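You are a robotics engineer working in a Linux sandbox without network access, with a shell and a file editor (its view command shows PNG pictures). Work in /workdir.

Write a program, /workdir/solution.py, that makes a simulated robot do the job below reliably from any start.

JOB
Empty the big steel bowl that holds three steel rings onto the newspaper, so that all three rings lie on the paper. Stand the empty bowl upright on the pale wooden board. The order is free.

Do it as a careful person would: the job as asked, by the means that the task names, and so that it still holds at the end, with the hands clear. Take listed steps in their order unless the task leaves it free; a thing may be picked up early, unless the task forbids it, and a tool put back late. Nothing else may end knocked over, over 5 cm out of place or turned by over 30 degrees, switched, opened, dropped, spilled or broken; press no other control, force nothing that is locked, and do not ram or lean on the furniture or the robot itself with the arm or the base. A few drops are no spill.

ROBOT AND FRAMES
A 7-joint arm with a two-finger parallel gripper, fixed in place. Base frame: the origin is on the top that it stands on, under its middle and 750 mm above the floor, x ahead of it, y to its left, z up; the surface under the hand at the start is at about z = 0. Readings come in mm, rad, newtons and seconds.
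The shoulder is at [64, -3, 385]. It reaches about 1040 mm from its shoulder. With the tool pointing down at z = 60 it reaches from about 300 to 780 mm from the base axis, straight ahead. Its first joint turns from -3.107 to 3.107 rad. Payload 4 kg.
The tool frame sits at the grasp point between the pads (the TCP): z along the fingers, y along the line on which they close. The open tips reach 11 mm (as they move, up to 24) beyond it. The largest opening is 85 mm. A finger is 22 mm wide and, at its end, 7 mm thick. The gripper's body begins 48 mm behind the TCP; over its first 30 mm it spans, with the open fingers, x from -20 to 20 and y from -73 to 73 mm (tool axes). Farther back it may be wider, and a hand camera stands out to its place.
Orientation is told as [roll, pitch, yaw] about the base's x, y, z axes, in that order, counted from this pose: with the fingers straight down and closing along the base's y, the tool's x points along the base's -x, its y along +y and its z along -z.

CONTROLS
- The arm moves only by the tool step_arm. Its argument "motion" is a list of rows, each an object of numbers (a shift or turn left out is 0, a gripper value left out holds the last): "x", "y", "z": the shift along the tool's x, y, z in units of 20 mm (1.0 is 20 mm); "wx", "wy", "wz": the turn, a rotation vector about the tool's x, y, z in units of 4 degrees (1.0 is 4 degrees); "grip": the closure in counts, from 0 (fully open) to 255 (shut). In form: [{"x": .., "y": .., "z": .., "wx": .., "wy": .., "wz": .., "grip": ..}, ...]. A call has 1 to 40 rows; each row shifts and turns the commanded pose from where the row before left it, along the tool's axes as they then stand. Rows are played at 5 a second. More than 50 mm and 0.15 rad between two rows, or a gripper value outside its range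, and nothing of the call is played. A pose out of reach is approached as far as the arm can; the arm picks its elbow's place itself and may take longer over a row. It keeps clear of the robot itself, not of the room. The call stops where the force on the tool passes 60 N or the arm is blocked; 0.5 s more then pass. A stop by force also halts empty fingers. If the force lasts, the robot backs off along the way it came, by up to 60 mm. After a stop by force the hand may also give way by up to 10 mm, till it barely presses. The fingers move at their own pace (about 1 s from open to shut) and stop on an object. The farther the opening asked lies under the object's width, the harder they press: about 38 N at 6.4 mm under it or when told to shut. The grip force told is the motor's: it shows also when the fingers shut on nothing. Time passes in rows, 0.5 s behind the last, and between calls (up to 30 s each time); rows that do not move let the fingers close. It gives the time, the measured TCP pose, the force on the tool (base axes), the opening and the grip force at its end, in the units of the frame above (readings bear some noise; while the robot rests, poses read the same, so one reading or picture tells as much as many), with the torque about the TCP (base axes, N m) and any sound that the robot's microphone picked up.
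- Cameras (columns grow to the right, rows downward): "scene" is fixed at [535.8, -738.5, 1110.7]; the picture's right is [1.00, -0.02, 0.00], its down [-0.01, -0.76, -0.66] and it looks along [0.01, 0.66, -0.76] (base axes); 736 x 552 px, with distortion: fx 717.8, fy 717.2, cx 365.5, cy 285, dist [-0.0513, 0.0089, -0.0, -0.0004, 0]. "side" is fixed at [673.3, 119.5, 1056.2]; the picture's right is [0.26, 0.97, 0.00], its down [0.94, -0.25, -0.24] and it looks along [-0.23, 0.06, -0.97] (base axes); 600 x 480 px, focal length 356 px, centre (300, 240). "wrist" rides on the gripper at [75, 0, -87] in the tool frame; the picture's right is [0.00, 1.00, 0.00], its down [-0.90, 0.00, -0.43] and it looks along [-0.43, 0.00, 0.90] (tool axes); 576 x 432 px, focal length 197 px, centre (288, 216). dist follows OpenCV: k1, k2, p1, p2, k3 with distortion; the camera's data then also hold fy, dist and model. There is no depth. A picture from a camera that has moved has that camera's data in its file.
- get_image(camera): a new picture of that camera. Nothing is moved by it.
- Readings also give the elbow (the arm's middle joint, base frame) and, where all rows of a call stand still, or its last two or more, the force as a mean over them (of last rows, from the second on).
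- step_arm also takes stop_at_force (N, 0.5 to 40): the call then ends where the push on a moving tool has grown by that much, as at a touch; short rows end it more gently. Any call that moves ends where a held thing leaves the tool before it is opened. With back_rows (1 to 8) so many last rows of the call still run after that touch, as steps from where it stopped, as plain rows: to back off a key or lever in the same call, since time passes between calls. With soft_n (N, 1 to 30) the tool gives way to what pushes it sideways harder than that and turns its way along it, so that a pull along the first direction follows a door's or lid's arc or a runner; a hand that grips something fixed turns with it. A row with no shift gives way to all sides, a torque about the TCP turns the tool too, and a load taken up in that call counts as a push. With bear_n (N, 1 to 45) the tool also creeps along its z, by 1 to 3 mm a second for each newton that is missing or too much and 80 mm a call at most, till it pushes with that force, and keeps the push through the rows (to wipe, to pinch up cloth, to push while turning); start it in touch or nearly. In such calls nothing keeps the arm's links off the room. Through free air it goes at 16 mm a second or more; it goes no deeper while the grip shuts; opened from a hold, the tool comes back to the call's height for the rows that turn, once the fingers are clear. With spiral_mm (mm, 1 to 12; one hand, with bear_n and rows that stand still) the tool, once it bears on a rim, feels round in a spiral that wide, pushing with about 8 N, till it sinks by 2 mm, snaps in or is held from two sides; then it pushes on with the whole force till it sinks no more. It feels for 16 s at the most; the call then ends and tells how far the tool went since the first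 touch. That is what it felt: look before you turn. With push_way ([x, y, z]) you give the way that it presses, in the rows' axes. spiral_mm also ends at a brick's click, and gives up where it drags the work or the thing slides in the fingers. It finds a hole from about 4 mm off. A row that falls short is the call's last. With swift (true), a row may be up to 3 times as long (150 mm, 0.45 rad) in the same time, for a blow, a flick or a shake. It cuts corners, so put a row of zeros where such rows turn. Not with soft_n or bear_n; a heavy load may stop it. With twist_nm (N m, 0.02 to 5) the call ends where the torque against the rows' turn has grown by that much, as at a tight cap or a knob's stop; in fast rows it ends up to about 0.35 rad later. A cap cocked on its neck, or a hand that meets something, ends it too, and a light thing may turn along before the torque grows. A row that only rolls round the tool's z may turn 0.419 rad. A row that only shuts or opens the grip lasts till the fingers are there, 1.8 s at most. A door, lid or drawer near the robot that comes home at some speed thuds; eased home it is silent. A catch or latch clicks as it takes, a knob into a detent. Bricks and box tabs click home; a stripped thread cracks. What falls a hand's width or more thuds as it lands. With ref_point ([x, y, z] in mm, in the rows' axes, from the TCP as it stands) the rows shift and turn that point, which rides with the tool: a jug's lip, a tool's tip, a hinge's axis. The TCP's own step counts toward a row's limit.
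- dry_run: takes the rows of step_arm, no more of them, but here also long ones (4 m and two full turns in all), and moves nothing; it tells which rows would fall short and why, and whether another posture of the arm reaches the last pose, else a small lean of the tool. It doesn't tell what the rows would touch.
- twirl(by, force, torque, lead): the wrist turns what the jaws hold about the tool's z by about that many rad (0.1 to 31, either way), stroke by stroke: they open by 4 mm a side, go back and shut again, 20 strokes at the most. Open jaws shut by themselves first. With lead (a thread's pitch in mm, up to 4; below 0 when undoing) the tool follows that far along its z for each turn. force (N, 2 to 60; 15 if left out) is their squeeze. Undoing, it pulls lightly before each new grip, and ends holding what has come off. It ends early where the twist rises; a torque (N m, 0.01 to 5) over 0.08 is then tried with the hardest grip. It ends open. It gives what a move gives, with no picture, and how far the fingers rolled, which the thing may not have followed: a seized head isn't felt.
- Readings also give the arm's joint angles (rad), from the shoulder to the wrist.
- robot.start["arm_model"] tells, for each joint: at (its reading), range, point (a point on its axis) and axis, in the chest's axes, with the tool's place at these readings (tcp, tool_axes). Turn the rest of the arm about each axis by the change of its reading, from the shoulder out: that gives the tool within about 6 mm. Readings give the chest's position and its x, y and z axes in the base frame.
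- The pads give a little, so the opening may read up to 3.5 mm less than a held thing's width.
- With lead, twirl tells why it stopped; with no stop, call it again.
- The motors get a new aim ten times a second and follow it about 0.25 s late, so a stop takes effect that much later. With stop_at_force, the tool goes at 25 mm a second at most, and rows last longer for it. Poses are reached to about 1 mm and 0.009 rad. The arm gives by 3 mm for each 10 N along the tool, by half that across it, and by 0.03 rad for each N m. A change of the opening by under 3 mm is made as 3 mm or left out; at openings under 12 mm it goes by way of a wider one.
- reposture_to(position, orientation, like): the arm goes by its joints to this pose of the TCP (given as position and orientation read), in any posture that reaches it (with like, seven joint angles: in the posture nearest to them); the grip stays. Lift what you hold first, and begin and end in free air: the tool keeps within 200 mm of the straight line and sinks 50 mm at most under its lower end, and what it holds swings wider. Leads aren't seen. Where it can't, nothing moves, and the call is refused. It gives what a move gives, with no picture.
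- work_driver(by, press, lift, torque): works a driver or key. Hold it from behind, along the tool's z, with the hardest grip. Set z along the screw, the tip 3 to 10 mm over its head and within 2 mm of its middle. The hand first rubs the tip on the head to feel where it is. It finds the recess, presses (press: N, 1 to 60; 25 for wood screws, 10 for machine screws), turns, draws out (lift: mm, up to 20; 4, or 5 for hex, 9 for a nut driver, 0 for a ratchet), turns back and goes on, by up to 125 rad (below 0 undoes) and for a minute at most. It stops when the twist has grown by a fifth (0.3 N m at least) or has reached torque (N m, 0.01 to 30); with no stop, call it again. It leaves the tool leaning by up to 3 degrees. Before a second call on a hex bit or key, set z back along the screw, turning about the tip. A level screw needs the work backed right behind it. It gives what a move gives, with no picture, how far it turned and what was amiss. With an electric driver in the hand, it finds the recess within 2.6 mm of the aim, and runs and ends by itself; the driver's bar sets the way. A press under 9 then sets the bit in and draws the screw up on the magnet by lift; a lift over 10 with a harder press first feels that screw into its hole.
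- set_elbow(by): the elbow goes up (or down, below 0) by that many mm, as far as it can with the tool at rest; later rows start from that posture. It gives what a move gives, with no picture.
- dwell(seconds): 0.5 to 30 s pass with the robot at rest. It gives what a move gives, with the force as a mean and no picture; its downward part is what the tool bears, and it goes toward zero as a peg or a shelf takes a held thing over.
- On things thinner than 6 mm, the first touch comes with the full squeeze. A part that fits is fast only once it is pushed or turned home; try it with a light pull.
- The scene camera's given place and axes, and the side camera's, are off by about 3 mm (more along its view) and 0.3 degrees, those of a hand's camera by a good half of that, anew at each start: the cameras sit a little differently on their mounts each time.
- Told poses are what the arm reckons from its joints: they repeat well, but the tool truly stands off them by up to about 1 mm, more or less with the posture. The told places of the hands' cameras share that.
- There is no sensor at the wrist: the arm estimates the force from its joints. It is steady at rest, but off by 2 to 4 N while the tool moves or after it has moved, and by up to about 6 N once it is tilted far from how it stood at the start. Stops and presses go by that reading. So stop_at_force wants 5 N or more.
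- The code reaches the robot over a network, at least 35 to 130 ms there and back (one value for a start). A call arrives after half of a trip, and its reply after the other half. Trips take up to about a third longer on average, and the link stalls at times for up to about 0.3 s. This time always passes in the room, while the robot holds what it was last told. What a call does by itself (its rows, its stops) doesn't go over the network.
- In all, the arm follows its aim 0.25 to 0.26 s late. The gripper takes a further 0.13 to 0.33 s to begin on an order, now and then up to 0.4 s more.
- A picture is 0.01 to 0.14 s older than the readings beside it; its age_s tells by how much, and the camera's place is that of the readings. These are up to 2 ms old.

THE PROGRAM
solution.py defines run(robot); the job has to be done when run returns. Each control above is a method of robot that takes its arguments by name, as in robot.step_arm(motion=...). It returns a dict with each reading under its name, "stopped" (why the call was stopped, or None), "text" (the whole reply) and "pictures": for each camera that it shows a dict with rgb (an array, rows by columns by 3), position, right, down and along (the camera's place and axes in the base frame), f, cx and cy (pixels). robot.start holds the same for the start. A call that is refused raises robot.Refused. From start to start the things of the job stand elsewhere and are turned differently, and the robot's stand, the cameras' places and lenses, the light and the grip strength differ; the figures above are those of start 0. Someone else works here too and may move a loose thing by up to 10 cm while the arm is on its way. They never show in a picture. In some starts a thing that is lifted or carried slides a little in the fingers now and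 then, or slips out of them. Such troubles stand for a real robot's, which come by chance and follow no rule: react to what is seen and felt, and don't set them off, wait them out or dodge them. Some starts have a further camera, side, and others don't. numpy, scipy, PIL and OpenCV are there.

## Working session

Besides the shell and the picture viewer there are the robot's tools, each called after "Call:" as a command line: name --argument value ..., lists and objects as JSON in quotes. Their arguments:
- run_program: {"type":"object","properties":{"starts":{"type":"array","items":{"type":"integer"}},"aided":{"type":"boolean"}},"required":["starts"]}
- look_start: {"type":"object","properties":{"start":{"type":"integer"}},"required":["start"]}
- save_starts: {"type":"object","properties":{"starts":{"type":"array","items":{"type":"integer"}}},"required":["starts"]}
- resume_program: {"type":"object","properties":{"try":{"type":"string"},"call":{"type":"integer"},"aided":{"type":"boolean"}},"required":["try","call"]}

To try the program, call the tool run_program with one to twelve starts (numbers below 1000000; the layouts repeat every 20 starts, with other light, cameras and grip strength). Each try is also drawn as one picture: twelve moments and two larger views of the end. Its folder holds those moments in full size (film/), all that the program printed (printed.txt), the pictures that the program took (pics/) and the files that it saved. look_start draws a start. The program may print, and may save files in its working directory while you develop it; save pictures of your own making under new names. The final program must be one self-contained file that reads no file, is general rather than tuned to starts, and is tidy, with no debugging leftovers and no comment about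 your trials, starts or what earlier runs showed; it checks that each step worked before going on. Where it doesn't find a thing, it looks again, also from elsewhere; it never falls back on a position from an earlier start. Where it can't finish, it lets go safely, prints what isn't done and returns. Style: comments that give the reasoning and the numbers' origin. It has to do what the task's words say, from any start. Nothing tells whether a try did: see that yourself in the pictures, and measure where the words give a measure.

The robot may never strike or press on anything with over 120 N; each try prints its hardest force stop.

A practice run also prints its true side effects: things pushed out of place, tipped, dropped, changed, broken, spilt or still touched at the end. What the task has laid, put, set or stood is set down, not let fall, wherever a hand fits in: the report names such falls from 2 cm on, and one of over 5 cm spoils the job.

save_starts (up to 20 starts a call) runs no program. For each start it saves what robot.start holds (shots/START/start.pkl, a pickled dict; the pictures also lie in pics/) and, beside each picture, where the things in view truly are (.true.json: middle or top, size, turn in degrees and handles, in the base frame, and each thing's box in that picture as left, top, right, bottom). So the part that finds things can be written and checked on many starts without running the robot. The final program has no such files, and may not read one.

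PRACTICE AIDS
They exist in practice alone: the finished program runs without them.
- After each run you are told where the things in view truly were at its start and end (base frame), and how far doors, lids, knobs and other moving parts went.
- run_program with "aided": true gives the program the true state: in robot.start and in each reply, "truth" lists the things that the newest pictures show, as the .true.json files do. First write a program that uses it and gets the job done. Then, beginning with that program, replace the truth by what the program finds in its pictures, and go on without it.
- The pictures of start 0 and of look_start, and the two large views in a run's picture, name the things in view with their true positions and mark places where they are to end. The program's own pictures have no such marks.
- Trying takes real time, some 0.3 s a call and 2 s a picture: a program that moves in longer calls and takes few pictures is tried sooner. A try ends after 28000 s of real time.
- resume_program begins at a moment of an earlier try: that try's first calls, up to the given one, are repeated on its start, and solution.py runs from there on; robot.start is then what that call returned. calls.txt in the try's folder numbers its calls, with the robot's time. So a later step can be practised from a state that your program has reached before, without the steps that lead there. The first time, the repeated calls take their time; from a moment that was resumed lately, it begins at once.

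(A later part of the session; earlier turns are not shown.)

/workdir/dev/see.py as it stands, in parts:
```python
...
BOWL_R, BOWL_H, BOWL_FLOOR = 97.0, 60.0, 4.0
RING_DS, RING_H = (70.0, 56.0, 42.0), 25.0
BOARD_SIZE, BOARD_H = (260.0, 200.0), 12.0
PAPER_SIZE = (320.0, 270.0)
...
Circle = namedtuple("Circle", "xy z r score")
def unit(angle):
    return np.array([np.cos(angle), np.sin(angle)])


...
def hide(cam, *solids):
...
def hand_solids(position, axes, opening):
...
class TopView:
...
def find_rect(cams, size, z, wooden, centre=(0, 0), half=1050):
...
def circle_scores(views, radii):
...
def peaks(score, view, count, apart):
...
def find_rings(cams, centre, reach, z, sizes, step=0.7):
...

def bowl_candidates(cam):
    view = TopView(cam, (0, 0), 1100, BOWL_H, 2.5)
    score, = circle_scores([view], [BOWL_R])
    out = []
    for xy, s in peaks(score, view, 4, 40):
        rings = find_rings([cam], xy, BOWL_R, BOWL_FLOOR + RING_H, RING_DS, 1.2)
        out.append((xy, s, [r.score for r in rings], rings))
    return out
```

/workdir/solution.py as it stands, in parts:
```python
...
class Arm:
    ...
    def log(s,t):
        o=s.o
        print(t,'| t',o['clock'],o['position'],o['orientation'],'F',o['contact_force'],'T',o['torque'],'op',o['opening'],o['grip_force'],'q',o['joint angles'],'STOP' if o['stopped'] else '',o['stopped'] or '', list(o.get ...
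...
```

```bash
cd /workdir; grep -n "elbow\|roll" runs/005_start1/printed.txt | cut -c1-250 | head; python3 - <<'E'
import pickle,json
o=pickle.load(open('/workdir/runs/005_start1/w0.pkl','rb'));print(o.keys())
for s in (2,7):
  for x in json.load(open(f'/workdir/shots/{s}/pics/000_scene.true.json'))['things']:
    if x['name'] in('banding wheel','wheel head','chalk powder bowl','tool tumbler','newspaper sheet'): print(s,x)
E
python3 - <<'E'
s=open('/workdir/dev/see.py').read()
s=s[:s.index('def bowl_candidates')]
open('/workdir/dev/see.py','w').write(s+'''def find_rim(cam, near, half):
    best = None
    for z in np.arange(BOWL_H, BOWL_H + BOARD_H + 1, 3):
        view = TopView(cam, near, half + BOWL_R + 8, z, 1.2)
        (xy, score), = peaks(circle_scores([view], [BOWL_R])[0], view, 1, 1)
        if best is None or score > best.score:
            best = Circle(xy, z, BOWL_R, score)
    return best


def scout_bowls(cam):
    view = TopView(cam, (0, 0), 1100, BOWL_H, 2.5)
    found = []
    for xy, score in peaks(circle_scores([view], [BOWL_R])[0], view, 4, 100):
        rings = find_rings([cam], xy, BOWL_R, BOWL_FLOOR + RING_H, RING_DS, 1.2)
        found.append(Circle(xy, BOWL_H, BOWL_R, (score + np.mean([r.score for r in rings])) / 2))
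    return found
''')
E
cat > dev/act.py <<'E'


Pose = namedtuple("Pose", "xyz heading lean")
LOW = 105.0


class Trouble(Exception):
    pass


def wrap(angle):
    return (angle + np.pi) % (2 * np.pi) - np.pi


def bearing(xy):
    return np.arctan2(xy[1], xy[0])


def distance(a, b):
    return float(np.linalg.norm(np.asarray(a)[:2] - np.asarray(b)[:2]))


def tipping(lean):
    return Rotation.from_rotvec([-lean[1], lean[0], 0]).as_matrix()


def tool_axes(heading, lean):
    c, s = unit(heading)
    return tipping(lean) @ np.array([[c, s, 0], [s, -c, 0], [0, 0, -1]])


def ball(centre, radius):
    ways = np.array([w for w in itertools.product((-1, 0, 1), repeat=3) if any(w)], float)
    return centre + radius * ways / np.linalg.norm(ways, axis=1, keepdims=True)


def drum(xy, radius, low, high):
    return np.array([[*(xy + radius * unit(a)), z] for a in np.arange(0, 6.3, 0.2) for z in (low, high)])


class Arm:
    def __init__(self, robot):
        self.robot = robot
        self.holding = False
        self.read(robot.start)
        self.aim = self.measured()

    def read(self, reply):
        self.reply = reply
        self.xyz = np.array(reply["position"], float)
        self.axes = Rotation.from_euler("xyz", reply["orientation"]).as_matrix() @ np.diag([-1, 1, -1])
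        self.opening = reply["opening"]

    def measured(self):
        up = -self.axes[:, 2]
        lean = up[:2] / np.sinc(np.arccos(min(up[2], 1.0)) / np.pi)
        heading = bearing((tipping(lean).T @ self.axes)[:, 0])
        planar = bearing(self.xyz) + self.reply["joint angles"][6]
        return Pose(self.xyz, planar + wrap(heading - planar), lean)

    @property
    def twist(self):
        return self.aim.heading - bearing(self.aim.xyz)

    def go(self, xy=None, z=None, twist=None, lean=(0, 0), speed=40.0, touch=None):
        start = self.aim
        xyz = np.append(start.xyz[:2] if xy is None else xy, start.xyz[2] if z is None else z)
        goal = Pose(xyz, bearing(xyz) + (self.twist if twist is None else twist), np.array(lean, float))
        turn = abs(goal.heading - start.heading) + np.linalg.norm(goal.lean - start.lean)
        length = max(np.linalg.norm(goal.xyz - start.xyz) / speed, turn / 0.13, 1)
        t = np.linspace(0, 1, int(np.ceil(length * (1 if touch else 1.5))) + 1)
        shares = t if touch else t * t * (3 - 2 * t)
        poses = [Pose(*(a + (b - a) * s for a, b in zip(start, goal))) for s in shares]
        rows = []
        for a, b in zip(poses, poses[1:]):
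            back = tool_axes(a.heading, a.lean).T
            shift = back @ (b.xyz - a.xyz) / 20
            spin = Rotation.from_matrix(back @ tool_axes(b.heading, b.lean)).as_rotvec() / np.radians(4)
            rows.append(dict(zip(("x", "y", "z", "wx", "wy", "wz"), map(float, [*shift, *spin]))))
        options = {"stop_at_force": touch} if touch else {}
        for first in range(0, len(rows), 40):
            self.read(self.robot.step_arm(motion=rows[first:first + 40], **options))
            if self.reply["stopped"]:
                break
        arrived = not self.reply["stopped"] and np.linalg.norm(self.xyz - goal.xyz) < 6
        self.aim = goal if arrived and self.holding else self.measured()
        return arrived

    def roll_to(self, twist):
        turn = twist - self.twist
        count = int(abs(turn) / 0.35) + 1
        self.read(self.robot.step_arm(motion=[{"wz": float(-turn / count / np.radians(4))}] * count))
        self.aim = self.measured()

    def raise_elbow(self):
        self.read(self.robot.set_elbow(by=200))
        self.aim = self.measured()

    def grip(self, opening):
        counts = int(round(255 * (1 - opening / 85)))
        self.read(self.robot.step_arm(motion=[{"grip": counts}, {}]))
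        self.holding = opening == 0

    def picture(self, name, *solids):
        reply = self.robot.get_image(camera=name)
        self.read(reply)
        return self.masked(reply["pictures"][name], name, *solids)

    def masked(self, cam, name, *solids):
        solids = [*solids, *hand_solids(self.xyz, self.axes, self.opening)]
        if name != "wrist":
            joints = [self.xyz - 100 * self.axes[:, 2], self.xyz - 310 * self.axes[:, 2],
                      np.array(self.reply["elbow"]), np.array([64.0, 0, 385])]
            solids += [np.vstack([ball(a, 55), ball(b, 55)]) for a, b in zip(joints, joints[1:])]
            solids.append(ball(self.xyz + self.axes @ [70, 0, -115], 50))
        return hide(cam, *solids)


def corners(rect):
    along, across = unit(rect.angle), unit(rect.angle + np.pi / 2)
    return [rect.xy + (i * rect.size[0] * along + j * rect.size[1] * across) / 2 for i in (-1, 1) for j in (-1, 1)]


def inset(rect, xy):
    rel = xy - rect.xy
    return min(rect.size[0] / 2 - abs(rel @ unit(rect.angle)), rect.size[1] / 2 - abs(rel @ unit(rect.angle + np.pi / 2)))


def show(name, thing):
    print("  saw", name, np.round(thing.xy, 1), np.round(thing[1], 2), "score %.2f" % thing.score)


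class Job:
    def __init__(self, robot):
        self.arm = Arm(robot)
        self.fixed = [name for name in robot.start["pictures"] if name != "wrist"]
        self.first = [self.arm.masked(cam, name) for name, cam in robot.start["pictures"].items()]
        self.laid = {}

    def all_pictures(self, *solids):
        return [self.arm.picture(name, *solids) for name in ["wrist", *self.fixed]]

    def survey(self):
        arm = self.arm
        cams = self.first
        self.paper = find_rect(cams, PAPER_SIZE, 0, False)
        self.board = find_rect(cams, BOARD_SIZE, BOARD_H, True)
        self.bowl = max((b for cam in cams for b in scout_bowls(cam)), key=lambda b: b.score)
        show("paper", self.paper), show("board", self.board), show("bowl", self.bowl)
        self.side = np.sign(wrap(bearing(self.paper.xy) - bearing(self.board.xy)))
        arm.go(self.paper.xy, 250)
        arm.roll_to(self.side * np.pi / 2)
        arm.raise_elbow()
        self.paper = find_rect([arm.picture("wrist")], PAPER_SIZE, 0, False, self.paper.xy, 350)
        show("paper", self.paper)

    def look_at_board(self):
        arm = self.arm
        arm.go(self.board.xy - 110 * unit(bearing(self.board.xy)), 190, self.side * 1.2)
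        self.board = find_rect([arm.picture("wrist")], BOARD_SIZE, BOARD_H, True, self.board.xy, 300)
        show("board", self.board)

    def bowl_place(self):
        across = unit(self.board.angle + np.pi / 2)
        return self.board.xy - 8 * np.sign(across @ self.board.xy) * across

    def carry_bowl(self):
        arm = self.arm
        twist = self.side * np.pi / 2
        for _ in range(4):
            out = unit(bearing(self.bowl.xy))
            hold = self.bowl.xy - 95 * out
            lean = -np.radians(5) * out
            arm.go(hold + 60 * lean, self.bowl.z + 55, twist, lean)
            was, self.bowl = self.bowl, find_rim(arm.picture("wrist"), self.bowl.xy, 130)
            show("bowl", self.bowl)
            if distance(was.xy, self.bowl.xy) < 15:
                break
        hold = self.bowl.xy - 95 * out
        arm.grip(28)
        arm.go(hold + 40 * lean, self.bowl.z + 35, twist, lean)
        z = self.bowl.z - 5
        arm.go(hold, z, twist, lean, speed=5, touch=10)
        arm.grip(0)
        base = z - (self.bowl.z - BOWL_H)
        arm.go(z=base + 30, lean=lean, speed=12)
        cams = self.all_pictures(drum(self.bowl.xy, 103, 28, 92))
        show("board", find_rect(cams, BOARD_SIZE, BOARD_H, True, self.board.xy, 300))
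        place = self.bowl_place()
        out = unit(bearing(place))
        lean = -np.radians(5) * out
        arm.go(place - 95 * out, lean=lean, speed=25)
        cams = self.all_pictures(drum(place, 103, 28, 92))
        show("board", find_rect(cams, BOARD_SIZE, BOARD_H, True, self.board.xy, 300))
        arm.go(z=base + BOARD_H - 3, lean=lean, speed=3, touch=8)
        arm.grip(28)
        arm.go(arm.xyz[:2] + 45 * lean, LOW + 5, lean=lean, speed=20)
        self.bowl = Circle(place, BOWL_H + BOARD_H, BOWL_R, 0)

    def look_into_bowl(self):
        arm = self.arm
        out = bearing(self.bowl.xy)
        twist = self.side * 1.15
        arm.grip(85)
        arm.go(self.bowl.xy - 40 * unit(out + twist) - 25 * unit(out), LOW, twist)
        cam = arm.picture("wrist")
        self.bowl = find_rim(cam, self.bowl.xy, 130)
        show("bowl", self.bowl)
        show("board", find_rect([hide(cam, drum(self.bowl.xy, 103, 12, 72))], BOARD_SIZE, BOARD_H, True, self.board.xy, 300))
        sizes = [d for d in RING_DS if d not in self.laid]
        if not sizes:
            return []
        rings = find_rings([cam], self.bowl.xy, 92, self.bowl.z - BOWL_H + BOWL_FLOOR + RING_H, sizes)
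        for ring in rings:
            show("ring %d" % (2 * ring.r), ring)
        return rings

    def plan_pinch(self, rings):
        known = [(0, 0), *corners(self.paper), *corners(self.board), *drum(self.bowl.xy, 99, 0, 0)[:, :2]]
        hull = cv2.convexHull(np.array(known, np.float32))
        best = None
        for ring, twist, sign in itertools.product(rings, self.side * np.arange(0.9, 2.65, 0.1), (-1, 1)):
            ahead = unit(bearing(ring.xy) + twist)
            out = sign * np.array([-ahead[1], ahead[0]])
            xy = ring.xy + (ring.r - 1.5) * out
            finger = np.array([xy + a * ahead + b * out for a in (-11, 0, 11) for b in (2, 10, 18)])
            links = np.array([xy + a * ahead + b * out for a in (-14, 14) for b in (-42, 42)])
            room = [86 - np.linalg.norm(finger - self.bowl.xy, axis=1).max(),
                    94 - np.linalg.norm(links - self.bowl.xy, axis=1).max()]
            room += [np.linalg.norm(finger - other.xy, axis=1).min() - other.r for other in rings if other is not ring]
            over = -min(cv2.pointPolygonTest(hull, tuple(xy + 105 * ahead + b * out), True) for b in (-30, 30))
            worth = min(*room, 14) - max(over, 0) - abs(abs(twist) - 1.6) - np.linalg.norm(xy) / 50
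            if best is None or worth > best[0]:
                best = (worth, ring, twist, out, min(room))
        print("  plan", best)
        return best[1:4]

    def free_spot(self, ring):
        away = bearing(self.paper.xy - self.bowl.xy)
        spots = [self.paper.xy + 55 * unit(away + a) for a in np.radians(np.arange(0, 360, 10))]
        return max(spots, key=lambda xy: min([30] + [distance(xy, o.xy) - o.r - ring.r for o in self.laid.values()]))

    def move_ring(self, rings):
        arm = self.arm
        ring, twist, out = self.plan_pinch(rings)
        d = 2 * ring.r
        arm.grip(20)
        heading = bearing(ring.xy) + twist
        entry = self.bowl.xy - 25 * unit(bearing(self.bowl.xy))
        arm.go(entry, LOW, heading - bearing(entry))
        xy = ring.xy + (ring.r - 1.5) * out
        arm.go(xy, ring.z + 36, heading - bearing(xy), speed=20)
        ring, = find_rings([arm.picture("wrist")], ring.xy, ring.r + 10, ring.z, [d])
        show("ring %d" % d, ring)
        xy = ring.xy + (ring.r - 1.5) * out
        arm.go(xy, ring.z + 30, heading - bearing(xy))
        arm.go(xy, ring.z + 5, heading - bearing(xy), speed=5, touch=8)
        arm.grip(0)
        hang = arm.xyz[2] - (ring.z - RING_H)
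        offset = arm.axes.T @ np.append(ring.xy - arm.xyz[:2], 0)
        arm.go(z=ring.z + 10 + hang, speed=15)
        self.check_held(d, offset, hang)
        arm.go(entry - (ring.xy - xy), self.bowl.z + 14 + hang, speed=20)
        spot = self.free_spot(ring)
        way = (spot - self.bowl.xy) / distance(spot, self.bowl.xy)
        arm.go(self.bowl.xy + 190 * way, speed=30)
        twist = self.side * 2.2
        xy = spot - (tool_axes(bearing(spot) + twist, (0, 0)) @ offset)[:2]
        arm.go(z=38 + hang, speed=30)
        arm.go(xy, twist=twist, speed=30)
        cams = self.all_pictures()
        show("paper", find_rect(cams, PAPER_SIZE, 0, False, self.paper.xy, 350))
        self.check_held(d, offset, hang)
        arm.go(z=hang - 2, speed=3, touch=6)
        arm.grip(20)
        arm.go(z=130, speed=25)
        ring, = find_rings([arm.picture("wrist")], spot, ring.r + 25, RING_H + 1, [d])
        show("laid %d" % d, ring)
        self.laid[d] = ring

    def check_held(self, d, offset, hang):
        arm = self.arm
        cam = arm.picture("wrist")
        ring, = find_rings([cam], (arm.xyz + arm.axes @ offset)[:2], d / 2 + 8, arm.xyz[2] - hang + RING_H, [d])
        show("held %d opening %.1f" % (d, arm.opening), ring)

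    def work(self):
        self.survey()
        self.look_at_board()
        self.carry_bowl()
        for _ in range(4):
            rings = self.look_into_bowl()
            if not rings:
                break
            self.move_ring(rings)
        self.arm.go(self.paper.xy, 200)
        self.all_pictures()


def run(robot):
    Job(robot).work()
E
cat > dev/wrap.py <<'E'


# ---- practice-only logging wrapper ----
import pickle as _pk
_run = run
class _Spy:
    def __init__(s, robot):
        s._r = robot; s.start = robot.start; s.Refused = robot.Refused; s.n = 0; s.log = []; s.last = {}
        s.note('start', {}, robot.start)
    def note(s, name, kw, o):
        kw = dict(kw); m = kw.pop('motion', None)
        if m: kw['rows'] = len(m); kw['g'] = m[0].get('grip')
        if name != 'get_image':
            print('#%d %s %s t=%.1f p=%s o=%s F=%s T=%s op=%.1f/%.0f q=%s %s' % (s.n, name, {k: v for k, v in kw.items() if v is not None}, o['clock'], o['position'], o['orientation'], o['contact_force'], o['torque'], o['opening'], o['grip_force'], np.round(o['joint angles'], 1).tolist(), ('STOP ' + o['stopped']) if o['stopped'] else ''), ' '.join(l for l in o['text'].split('\n') if 'sound' in l or 'hear' in l or 'micro' in l))
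        else: print('#%d image %s' % (s.n, kw['camera']))
        for t in o.get('truth') or []:
            if any(k in t['name'] for k in ('ring form', 'big steel', 'drying', 'newsp')):
                key = t['name'] + ('T' if 'top' in t else ''); v = (t.get('centre', t.get('top')), t.get('tilt'))
                if key not in s.last or np.abs(np.subtract(v[0], s.last[key][0])).max() > 1.5 or abs((v[1] or 0) - (s.last[key][1] or 0)) > 1:
                    print('      TRUE', t['name'], *v); s.last[key] = v
        if o.get('pictures'):
            s.log.append((s.n, dict(o)))
    def __getattr__(s, name):
        def call(**kw):
            s.n += 1
            o = getattr(s._r, name)(**kw); s.note(name, kw, o); return o
        return call
def run(robot):
    spy = _Spy(robot)
    try: _run(spy)
    finally: _pk.dump(spy.log, open('log.pkl', 'wb'))
E
cat dev/see.py dev/act.py dev/wrap.py > solution.py
```

```text
3:roll | t 7.7 [508.5, -120.1, 250.2] [0.0, 0.002, 1.571] F [1.9, -1.8, 0.8] T [0.26, 0.36, 0.0] op 85.3 0.0 q [0.445, 0.813, 1.232, 1.712, -0.813, 1.227, -0.578]   []
5:elbow | t 10.2 [508.8, -120.3, 249.8] [0.0, 0.002, 1.571] F [-0.3, -1.4, 0.2] T [0.1, 0.07, 0.03] op 85.3 0.1 q [-0.01, 0.545, 0.379, 1.695, -0.236, 0.948, -1.093]   []
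14:elbow: [280.1, -8.0, 743.9]
dict_keys(['stopped', 'text', 'taken', 'truth', 'pictures'])
2 {'name': 'newspaper sheet', 'centre': [474.0, -85.0, 0.0], 'corners': [[683.0, -92.0, 0.0], [445.0, 123.0, 1.0], [265.0, -78.0, 0.0], [502.0, -292.0, 1.0]], 'top_z': 2.0, 'own_corners': [[265.0, -78.0, 0.0], [502.0, -292.0, 1.0], [683.0, -92.0, 0.0], [445.0, 123.0, 1.0]], 'lies_open': 1.0, 'box': [193, 273, 375, 427]}
2 {'name': 'wheel head', 'centre': [675.0, -279.0, 65.0], 'handles': [[605.0, -350.0, 65.0]], 'moves': 'turns', 'axis': [0.0, 0.0, 1.0], 'pivot': [675.0, -279.0, 59.0], 'now': 0.0, 'shut_open': [0.0, 360.0], 'box': [173, 403, 306, 525]}
2 {'name': 'chalk powder bowl', 'centre': [817.0, -88.0, 18.0], 'size': [108.0, 105.0, 37.0], 'yaw': -45.0, 'tilt': 0, 'foot_top_z': [0.0, 37.0], 'box': [360, 446, 431, 517]}
7 {'name': 'newspaper sheet', 'centre': [509.0, -120.0, 0.0], 'corners': [[718.0, -127.0, 0.0], [481.0, 87.0, 1.0], [300.0, -113.0, 0.0], [538.0, -327.0, 1.0]], 'top_z': 2.0, 'own_corners': [[300.0, -113.0, 0.0], [538.0, -327.0, 1.0], [718.0, -127.0, 0.0], [481.0, 87.0, 1.0]], 'lies_open': 1.0, 'box': [146, 240, 378, 436]}
```

Call:
run_program --starts '[1]' --aided true

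```text
start 1: the program crashed; ended at 12 s after 4 calls; force stops 0; side effects: none; picture: runs/006_start1/film.png
truly, at the start (base frame, mm): small ring form middle [765.0, 50.0, 17.0], turned 33.0 degrees; newspaper sheet middle [509.0, -120.0, 0.0], its own corners [[300.0, -113.0, 0.0], [538.0, -328.0, 1.0], [718.0, -127.0, 0.0], [481.0, 87.0, 1.0]], 100% lying open; middle ring form middle [697.0, 12.0, 17.0], turned 33.0 degrees; big ring form middle [694.0, 85.0, 17.0], turned 33.0 degrees; big steel bowl middle [721.0, 54.0, 30.0], turned 33.0 degrees; drying board top [576.0, 279.0, 12.0], turned -45.0 degrees; small clay slab middle [300.0, 167.0, 24.0]; large clay slab middle [288.0, 181.0, 11.0]; wide steel plate middle [280.0, 174.0, 10.0], turned -45.0 degrees; drying board middle [576.0, 279.0, 6.0], turned -45.0 degrees
truly, at the end (base frame, mm): small ring form middle [765.0, 50.0, 17.0], turned 33.0 degrees; newspaper sheet middle [509.0, -120.0, 0.0], its own corners [[300.0, -113.0, 0.0], [538.0, -328.0, 1.0], [718.0, -127.0, 0.0], [481.0, 87.0, 1.0]], 100% lying open; middle ring form middle [697.0, 12.0, 17.0], turned 33.0 degrees; big ring form middle [694.0, 85.0, 17.0], turned 33.0 degrees; big steel bowl middle [721.0, 54.0, 30.0], turned 33.0 degrees; drying board top [576.0, 279.0, 12.0], turned -45.0 degrees; wheel head middle [711.0, -315.0, 65.0], turned to 0.0 degrees (shut 0.0, open 360.0); banding wheel middle [711.0, -315.0, 23.0], turned -45.0 degrees; small clay slab middle [300.0, 167.0, 24.0]; chalk powder bowl middle [852.0, -124.0, 18.0], turned -45.0 degrees; large clay slab middle [288.0, 181.0, 11.0]; wide steel plate middle [280.0, 174.0, 10.0], turned -45.0 degrees
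truly, parts that move: wheel head turns from 0 (shut) to 360 (open) degrees: 0 at the start, 0 to 0 on the way, 0 at the end
#0 start {} t=0.0 p=[397.2, 168.0, 318.8] o=[0.0, 0.0, 0.0] F=[0.0, 0.0, 0.0] T=[0.0, 0.0, 0.0] op=85.3/0 q=[-0.1, 0.4, -0.7, 1.8, 0.3, 1.1, 2.4]  
      TRUE small ring form [765.0, 50.0, 17.0] 0
      TRUE newspaper sheet [509.0, -120.0, 0.0] None
      TRUE middle ring form [697.0, 12.0, 17.0] 0
      TRUE big ring form [694.0, 85.0, 17.0] 0
      TRUE big steel bowl [721.0, 54.0, 30.0] 0
      TRUE drying board [576.0, 279.0, 12.0] None
      TRUE drying board [576.0, 279.0, 6.0] 0
  saw paper [ 505. -120.] 2.41 score 0.89
  saw board [575. 275.] 2.36 score 0.69
  saw bowl [720.  50.] 60.0 score 0.81
#1 step_arm {'rows': 12} t=5.1 p=[505.0, -120.0, 249.6] o=[-0.002, 0.002, -0.63] F=[-0.1, 0.7, 0.1] T=[-0.19, 0.09, 0.1] op=85.3/0 q=[-0.6, 0.6, -0.5, 1.7, 0.3, 1.0, 2.5]  
#2 step_arm {'rows': 13} t=9.2 p=[505.3, -119.3, 250.3] o=[-0.003, 0.004, 1.33] F=[0.4, -1.5, -0.1] T=[0.17, 0.03, 0.17] op=85.3/0 q=[0.5, 0.9, 1.4, 1.7, -0.9, 1.3, -0.7]  
#3 set_elbow {'by': 200} t=12.0 p=[505.0, -120.4, 249.8] o=[0.0, 0.002, 1.335] F=[1.6, 0.2, 0.5] T=[-0.1, 0.31, -0.09] op=85.3/0 q=[-0.0, 0.5, 0.3, 1.7, -0.2, 0.9, -1.4]  
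#4 image wrist
Traceback (most recent call last):
  File "solution.py", line 514, in run
    try: _run(spy)
         ~~~~^^^^^
  File "solution.py", line 484, in run
    Job(robot).work()
    ~~~~~~~~~~~~~~~^^
  File "solution.py", line 471, in work
    self.survey()
    ~~~~~~~~~~~^^
  File "solution.py", line 337, in survey
    self.paper = find_rect([arm.picture("wrist")], PAPER_SIZE, 0, False, self.paper.xy, 350)
                            ~~~~~~~~~~~^^^^^^^^^
  File "solution.py", line 289, in picture
    self.read(reply)
    ~~~~~~~~~^^^^^^^
  File "solution.py", line 233, in read
    self.xyz = np.array(reply["position"], float)
                        ~~~~~^^^^^^^^^^^^
KeyError: 'position'
```

```bash
cd /workdir; python3 - <<'E'
s=open('dev/act.py').read()
s=s.replace('''        reply = self.robot.get_image(camera=name)
        self.read(reply)
        return self.masked(reply["pictures"][name], name, *solids)''','''        return self.masked(self.robot.get_image(camera=name)["pictures"][name], name, *solids)''')
old=s[s.index("    def roll_to("):s.index("    def grip(")]
s=s.replace(old,'''    def straighten(self, twist):
        q = self.reply["joint angles"]
        out = bearing(self.xyz)
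        self.read(self.robot.reposture_to(position=self.xyz.tolist(),
                                          orientation=[0.0, 0.0, float(wrap(out + twist + np.pi))],
                                          like=[float(out), q[1], 0.0, q[3], 0.0, q[5], float(twist)]))
        self.aim = self.measured()

''')
s=s.replace('''        arm.roll_to(self.side * np.pi / 2)
        arm.raise_elbow()
''','''        arm.straighten(self.side * np.pi / 2)
''')
open('dev/act.py','w').write(s)
E
cat dev/see.py dev/act.py dev/wrap.py > solution.py
```

```text
(no output)
```

Call:
run_program --starts '[1]' --aided true

```text
start 1: the program ran to its end; ended at 160 s after 101 calls; force stops 0; side effects: none; picture: runs/007_start1/film.png
truly, at the start (base frame, mm): small ring form middle [765.0, 50.0, 17.0], turned 33.0 degrees; newspaper sheet middle [509.0, -120.0, 0.0], its own corners [[300.0, -113.0, 0.0], [538.0, -328.0, 1.0], [718.0, -127.0, 0.0], [481.0, 87.0, 1.0]], 100% lying open; middle ring form middle [697.0, 12.0, 17.0], turned 33.0 degrees; big ring form middle [694.0, 85.0, 17.0], turned 33.0 degrees; big steel bowl middle [721.0, 54.0, 30.0], turned 33.0 degrees; drying board top [576.0, 279.0, 12.0], turned -45.0 degrees; small clay slab middle [300.0, 167.0, 24.0]; large clay slab middle [288.0, 181.0, 11.0]; wide steel plate middle [280.0, 174.0, 10.0], turned -45.0 degrees; drying board middle [576.0, 279.0, 6.0], turned -45.0 degrees
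truly, at the end (base frame, mm): small ring form middle [475.0, -68.0, 13.0], turned 1.0 degrees; newspaper sheet middle [511.0, -121.0, 0.0], its own corners [[302.0, -111.0, 0.0], [536.0, -329.0, 1.0], [720.0, -131.0, 0.0], [486.0, 87.0, 1.0]], 100% lying open; middle ring form middle [502.0, -172.0, 13.0], turned -30.0 degrees; big ring form middle [563.0, -97.0, 13.0], turned -32.0 degrees; big steel bowl middle [563.0, 279.0, 42.0], turned 58.0 degrees; drying board top [576.0, 279.0, 12.0], turned -45.0 degrees; wheel head middle [711.0, -315.0, 65.0], turned to 0.0 degrees (shut 0.0, open 360.0); banding wheel middle [711.0, -315.0, 23.0], turned -45.0 degrees; chalk powder bowl middle [852.0, -124.0, 18.0], turned -45.0 degrees; small clay slab middle [300.0, 167.0, 24.0]; large clay slab middle [288.0, 181.0, 11.0]; wide steel plate middle [280.0, 174.0, 10.0], turned -45.0 degrees; drying board middle [576.0, 279.0, 6.0], turned -45.0 degrees
truly, parts that move: wheel head turns from 0 (shut) to 360 (open) degrees: 0 at the start, 0 to 0 on the way, 0 at the end
.0, 296.0, 64.0] 1
#82 image wrist
  saw held 42 opening 5.6 [601.  288.7] 73.1 score 0.16
#83 step_arm {'rows': 7} t=133.9 p=[518.7, 260.5, 113.0] o=[-0.004, 0.004, 2.004] F=[1.4, 0.8, 1.0] T=[-0.11, 0.18, 0.03] op=5.6/29 q=[0.5, 0.9, -0.1, 1.6, 0.1, 0.7, -1.7]  
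      TRUE small ring form [535.0, 268.0, 99.0] 1
#84 step_arm {'rows': 9} t=136.3 p=[515.5, 94.4, 112.8] o=[0.003, 0.004, 1.724] F=[2.3, 1.2, 0.3] T=[-0.22, 0.44, 0.1] op=5.6/29 q=[0.2, 0.8, -0.0, 1.8, 0.1, 0.6, -1.7]  
      TRUE small ring form [533.0, 97.0, 98.0] 1
#85 step_arm {'rows': 3} t=137.5 p=[515.6, 94.5, 67.9] o=[-0.002, -0.002, 1.726] F=[1.9, -1.1, 2.2] T=[0.13, 0.29, 0.26] op=5.6/29 q=[0.2, 0.9, -0.0, 1.8, 0.1, 0.5, -1.7]  
      TRUE small ring form [533.0, 97.0, 53.0] 0
#86 step_arm {'rows': 11} t=140.4 p=[462.5, -56.3, 67.9] o=[-0.002, -0.003, 0.817] F=[3.3, -0.2, 1.9] T=[0.06, 0.67, -0.14] op=5.6/29 q=[-0.1, 0.8, 0.1, 2.0, -0.2, 0.3, -2.0]  
      TRUE small ring form [476.0, -68.0, 54.0] 0
#87 image wrist
#88 image scene
#89 image side
  saw paper [ 508. -123.] 2.39 score 0.87
#90 image wrist
  saw held 42 opening 5.6 [484.6 -69.1] 62.8 score 0.12
#91 step_arm {'stop_at_force': 6, 'rows': 14} t=144.6 p=[462.7, -56.4, 27.2] o=[-0.002, -0.004, 0.819] F=[2.8, 0.6, 2.8] T=[-0.16, 0.25, 0.04] op=5.6/29 q=[-0.1, 0.9, 0.1, 2.0, -0.2, 0.2, -2.0]  
      TRUE small ring form [476.0, -68.0, 13.0] 0
#92 step_arm {'rows': 2, 'g': 195} t=146.2 p=[462.8, -56.4, 27.2] o=[-0.002, -0.004, 0.819] F=[2.7, 0.5, 2.6] T=[-0.17, 0.25, 0.06] op=20.0/0 q=[-0.1, 0.9, 0.1, 2.0, -0.2, 0.2, -2.0]  
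#93 step_arm {'rows': 7} t=148.2 p=[462.9, -55.9, 129.6] o=[-0.002, -0.004, 0.819] F=[0.5, -1.5, -1.1] T=[0.06, -0.04, 0.01] op=20.0/0 q=[-0.0, 0.7, 0.1, 2.0, -0.2, 0.5, -2.0]  
#94 image wrist
  saw laid 42 [475.5 -67.9] 26.0 score 0.72
#95 step_arm {'rows': 2, 'g': 0} t=150.4 p=[462.9, -55.9, 129.2] o=[-0.002, -0.004, 0.819] F=[0.5, -1.5, -1.0] T=[0.05, -0.03, 0.01] op=85.3/0 q=[-0.0, 0.7, 0.1, 2.0, -0.2, 0.5, -2.0]  
#96 step_arm {'rows': 20} t=155.1 p=[506.5, 293.2, 103.6] o=[0.005, -0.002, 2.513] F=[0.9, -1.6, 0.9] T=[0.21, 0.08, -0.13] op=85.3/0 q=[0.4, 0.9, -0.2, 1.5, 0.3, 0.7, -1.4]  
#97 image wrist
  saw bowl [559.1 279.5] 69.0 score 0.58
  saw board [437. 566.] 1.82 score 0.00
#98 step_arm {'rows': 16} t=159.3 p=[509.0, -117.8, 200.2] o=[-0.002, 0.003, 1.761] F=[3.4, -0.3, 0.9] T=[0.05, 0.59, -0.12] op=85.3/0 q=[-0.3, 0.6, -0.1, 1.7, 0.1, 0.8, -1.2]  
#99 image wrist
#100 image scene
#101 image side
```

```bash
cd /workdir; sed -n '9,150p' runs/007_start1/printed.txt | sed -E "s/ T=\[[^]]*\]//; s/ o=\[[^]]*\]//; s/step_arm //; s/ q=\[[^]]*\]//" | grep -v image | cut -c1-190
```

```text
  saw paper [ 505. -120.] 2.41 score 0.89
  saw board [575. 275.] 2.36 score 0.69
  saw bowl [720.  50.] 60.0 score 0.81
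#1 {'rows': 12} t=5.2 p=[505.5, -120.9, 249.9] F=[0.0, 1.5, -0.4] op=85.3/0  
#2 reposture_to {'position': [505.5, -120.9, 249.9], 'orientation': [0.0, 0.0, 1.3360371034948813], 'like': [-0.23475922330001545, 0.576, 0.0, 1.682, 0.0, 0.953, -1.5707963267948966]} t=17.6
  saw paper [ 508. -117.] 2.41 score 0.95
#4 {'rows': 14} t=21.4 p=[477.1, 227.9, 190.3] F=[0.2, -0.9, 0.8] op=85.3/0  
  saw board [572. 278.] 2.36 score 0.75
#6 {'rows': 10} t=24.3 p=[619.8, 42.5, 115.6] F=[0.5, -1.2, 0.9] op=85.3/0  
  saw bowl [716.4  53.6] 60.0 score 0.87
#8 {'rows': 2, 'g': 171} t=26.5 p=[619.5, 42.5, 115.4] F=[0.7, -1.3, 1.1] op=28.0/0  
#9 {'rows': 2} t=27.5 p=[617.8, 46.7, 94.6] F=[1.1, -0.1, 0.0] op=28.0/0  
#10 {'stop_at_force': 10, 'rows': 8} t=29.9 p=[621.7, 47.1, 55.0] F=[-0.3, -1.3, 1.8] op=28.0/0  
#11 {'rows': 2, 'g': 255} t=31.5 p=[621.9, 47.0, 55.1] F=[0.3, -1.0, 2.0] op=4.8/29  
      TRUE small ring form [761.0, 59.0, 17.0] 0
      TRUE middle ring form [696.0, 16.0, 17.0] 0
      TRUE big ring form [689.0, 89.0, 17.0] 0
      TRUE big steel bowl [717.0, 60.0, 30.0] 0
#12 {'rows': 4} t=32.9 p=[621.1, 47.3, 85.6] F=[1.3, -0.8, -2.6] op=4.8/28  
      TRUE small ring form [760.0, 59.0, 46.0] 1
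      TRUE middle ring form [695.0, 16.0, 47.0] 1
      TRUE big ring form [687.0, 89.0, 46.0] 1
      TRUE big steel bowl [715.0, 60.0, 60.0] 1
  saw board [575. 278.] 2.36 score 0.72
#16 {'rows': 14} t=36.9 p=[480.6, 231.7, 84.3] F=[0.4, -0.9, -2.1] op=4.8/29  
      TRUE small ring form [606.0, 293.0, 44.0] 1
      TRUE middle ring form [561.0, 229.0, 45.0] 1
      TRUE big ring form [527.0, 295.0, 45.0] 1
      TRUE big steel bowl [564.0, 278.0, 58.0] 1
  saw board [575. 278.] 2.34 score 0.41
#20 {'stop_at_force': 8, 'rows': 7} t=39.9 p=[480.9, 231.5, 67.4] F=[0.0, -1.1, -1.4] op=4.8/29 STOP stopped in row 7: the force on the tool changed by as much as was asked; the commanded po
      TRUE small ring form [607.0, 293.0, 29.0] 0
      TRUE middle ring form [561.0, 229.0, 29.0] 0
      TRUE big ring form [528.0, 295.0, 29.0] 0
      TRUE big steel bowl [564.0, 278.0, 42.0] 0
#21 {'rows': 2, 'g': 171} t=41.5 p=[481.0, 231.5, 67.5] F=[0.1, -0.8, -0.2] op=28.0/0  
#22 {'rows': 4} t=43.0 p=[477.4, 230.3, 110.3] F=[2.3, -0.3, -1.2] op=28.0/0  
#23 {'rows': 2, 'g': 0} t=45.0 p=[477.3, 230.4, 109.9] F=[2.2, -0.3, -1.3] op=85.3/0  
#24 {'rows': 7} t=47.2 p=[513.1, 286.9, 104.0] F=[-0.4, -1.1, 0.5] op=85.3/0  
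  saw bowl [560.3 278.3] 69.0 score 0.63
  saw board [701. 155.] 0.98 score 0.00
  saw ring 70 [523.2 296.5] 38.0 score 0.81
  saw ring 56 [556.8 230. ] 38.0 score 0.93
  saw ring 42 [603.  294.4] 38.0 score 0.76
  plan (np.float64(1.4204175038195057), Circle(xy=array([556.84314575, 230.04314575]), z=np.float64(38.0), r=28.0, score=0.933950662612915), np.float64(-1.5999999999999999), array([0.9349913
#26 {'rows': 2, 'g': 195} t=49.9 p=[513.4, 287.2, 104.7] F=[-0.1, -0.8, 0.4] op=20.4/0  
#27 {'rows': 7} t=51.9 p=[538.2, 268.4, 105.5] F=[0.7, 0.9, -0.2] op=20.4/0  
#28 {'rows': 5} t=53.5 p=[581.3, 238.2, 73.4] F=[-0.8, 0.1, 2.0] op=20.4/0  
  saw ring 56 [558.9 233.5] 38.0 score 0.70
#30 {'rows': 2} t=54.8 p=[583.8, 243.5, 68.4] F=[-1.0, 0.4, 2.2] op=20.4/0  
#31 {'stop_at_force': 8, 'rows': 6} t=56.6 p=[583.9, 242.7, 43.2] F=[-0.6, 0.9, 2.1] op=20.4/0  
#32 {'rows': 2, 'g': 255} t=58.2 p=[583.9, 242.7, 43.3] F=[-0.5, 1.0, 2.4] op=4.8/28  
      TRUE middle ring form [560.0, 233.0, 29.0] 0
#33 {'rows': 4} t=59.7 p=[583.5, 242.6, 78.9] F=[0.4, -2.4, 0.0] op=4.8/28  
      TRUE middle ring form [560.0, 233.0, 64.0] 1
  saw held 56 opening 4.8 [557.1 236.3] 73.6 score 0.38
#35 {'rows': 4} t=61.3 p=[562.7, 276.6, 114.0] F=[1.0, -0.9, 0.9] op=4.8/28  
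      TRUE middle ring form [539.0, 266.0, 99.0] 0
#36 {'rows': 10} t=63.9 p=[535.5, 89.7, 114.0] F=[1.2, -0.2, 1.6] op=4.8/28  
      TRUE middle ring form [510.0, 86.0, 100.0] 0
#37 {'rows': 3} t=65.2 p=[535.2, 90.1, 68.6] F=[1.1, -1.5, 3.5] op=4.8/28  
      TRUE middle ring form [510.0, 86.0, 54.0] 0
#38 {'rows': 15} t=68.8 p=[515.9, -193.7, 68.2] F=[0.8, -0.5, 1.5] op=4.8/28  
      TRUE middle ring form [501.0, -173.0, 54.0] 0
  saw paper [ 508. -120.] 2.41 score 0.87
  saw held 56 opening 4.8 [ 502.7 -170.8] 62.9 score 0.35
#43 {'stop_at_force': 6, 'rows': 14} t=73.0 p=[515.9, -193.2, 28.3] F=[1.7, -1.4, 1.4] op=4.8/28  
      TRUE middle ring form [501.0, -172.0, 14.0] 0
#44 {'rows': 2, 'g': 195} t=74.4 p=[515.8, -193.2, 28.3] F=[1.8, -1.5, 1.6] op=20.0/0  
#45 {'rows': 7} t=76.4 p=[516.0, -193.4, 130.2] F=[0.9, 0.4, -0.5] op=20.0/0  
  saw laid 56 [ 500.8 -172.2] 26.0 score 0.71
#47 {'rows': 2, 'g': 0} t=78.6 p=[515.8, -193.4, 129.8] F=[0.9, 0.4, -0.4] op=85.3/0  
#48 {'rows': 23} t=83.9 p=[506.0, 293.0, 103.7] F=[0.0, -2.0, -0.1] op=85.3/0  
  saw bowl [560.3 278.3] 69.0 score 0.64
  saw board [416. 533.] 0.21 score 0.01
  saw ring 70 [523.9 297.9] 38.0 score 0.88
  saw ring 42 [603.  295.8] 38.0 score 0.74
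  plan (np.float64(1.1769388998745978), Circle(xy=array([523.94314575, 297.94314575]), z=np.float64(38.0), r=35.0, score=0.8787840008735657), np.float64(-1.5), array([0.83213523, 0.55457277]
#50 {'rows': 2, 'g': 195} t=86.5 p=[506.0, 292.7, 103.8] F=[0.2, -1.8, -0.4] op=20.0/0  
#51 {'rows': 5} t=88.1 p=[537.7, 266.7, 104.7] F=[-0.6, -1.1, 0.1] op=20.0/0  
#52 {'rows': 5} t=89.8 p=[552.0, 317.1, 74.1] F=[1.3, -1.9, 1.0] op=20.0/0  
  saw ring 70 [523.9 297.2] 38.0 score 0.70
#54 {'rows': 2} t=91.0 p=[551.6, 315.7, 68.4] F=[1.3, -0.4, 1.4] op=20.0/0  
#55 {'stop_at_force': 8, 'rows': 6} t=92.8 p=[551.7, 316.1, 42.9] F=[0.8, -0.3, 1.6] op=20.0/0  
#56 {'rows': 2, 'g': 255} t=94.5 p=[551.6, 315.9, 42.6] F=[0.9, -1.2, 1.0] op=3.6/26  
      TRUE big ring form [525.0, 298.0, 29.0] 0
#57 {'rows': 4} t=95.9 p=[552.5, 315.4, 78.0] F=[0.2, 0.3, 0.3] op=3.6/27  
      TRUE big ring form [525.0, 298.0, 64.0] 0
  saw held 70 opening 3.6 [523.4 299.5] 73.4 score 0.47
#59 {'rows': 4} t=97.5 p=[566.6, 285.1, 113.1] F=[1.9, -0.6, -0.2] op=3.6/27  
      TRUE big ring form [539.0, 269.0, 99.0] 0
#60 {'rows': 10} t=100.1 p=[560.2, 87.8, 112.3] F=[1.1, -0.5, 0.5] op=3.6/26  
      TRUE big ring form [529.0, 81.0, 98.0] 0
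#61 {'rows': 3} t=101.3 p=[559.6, 88.0, 66.8] F=[1.8, 0.0, 2.0] op=3.6/27  
      TRUE big ring form [528.0, 81.0, 53.0] 0
#62 {'rows': 13} t=104.6 p=[583.0, -120.2, 66.8] F=[0.6, -0.7, 0.2] op=3.6/27  
      TRUE big ring form [561.0, -96.0, 53.0] 1
  saw paper [ 505. -123.] 2.41 score 0.86
  saw held 70 opening 3.6 [561.8 -92.2] 62.2 score 0.33
#67 {'stop_at_force': 6, 'rows': 14} t=108.7 p=[582.8, -120.1, 26.9] F=[0.3, -0.3, 2.9] op=3.6/26  
      TRUE big ring form [561.0, -96.0, 13.0] 1
#68 {'rows': 2, 'g': 195} t=110.2 p=[582.3, -120.2, 26.2] F=[0.6, -1.2, -0.2] op=20.0/0  
      TRUE newspaper sheet [511.0, -121.0, 0.0] None
      TRUE big ring form [563.0, -97.0, 13.0] 0
#69 {'rows': 7} t=112.2 p=[582.7, -120.1, 128.6] F=[1.6, 1.0, -0.7] op=20.0/0  
  saw laid 70 [563.  -95.3] 26.0 score 0.59
#71 {'rows': 2, 'g': 0} t=114.8 p=[582.9, -120.3, 128.5] F=[1.5, 1.1, -0.6] op=85.3/0  
#72 {'rows': 21} t=119.6 p=[506.7, 292.7, 103.0] F=[0.8, -1.8, -0.6] op=85.3/0  
  saw bowl [559.1 279.5] 69.0 score 0.60
  saw board [440. 572.] 1.76 score 0.01
  saw ring 42 [601.8 294.2] 38.0 score 0.74
  plan (np.float64(0.9914079046769491), Circle(xy=array([601.84314575, 294.24314575]), z=np.float64(38.0), r=21.0, score=0.7432538270950317), np.float64(-1.5999999999999999), array([-0.91082
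#74 {'rows': 2, 'g': 195} t=122.1 p=[507.0, 292.4, 103.4] F=[0.8, -1.8, -0.6] op=19.6/0  
#75 {'rows': 7} t=124.1 p=[537.0, 267.8, 105.5] F=[0.0, -0.3, 0.7] op=19.6/0  
#76 {'rows': 5} t=125.8 p=[584.7, 285.8, 73.6] F=[0.9, -2.1, 0.2] op=19.6/0  
```

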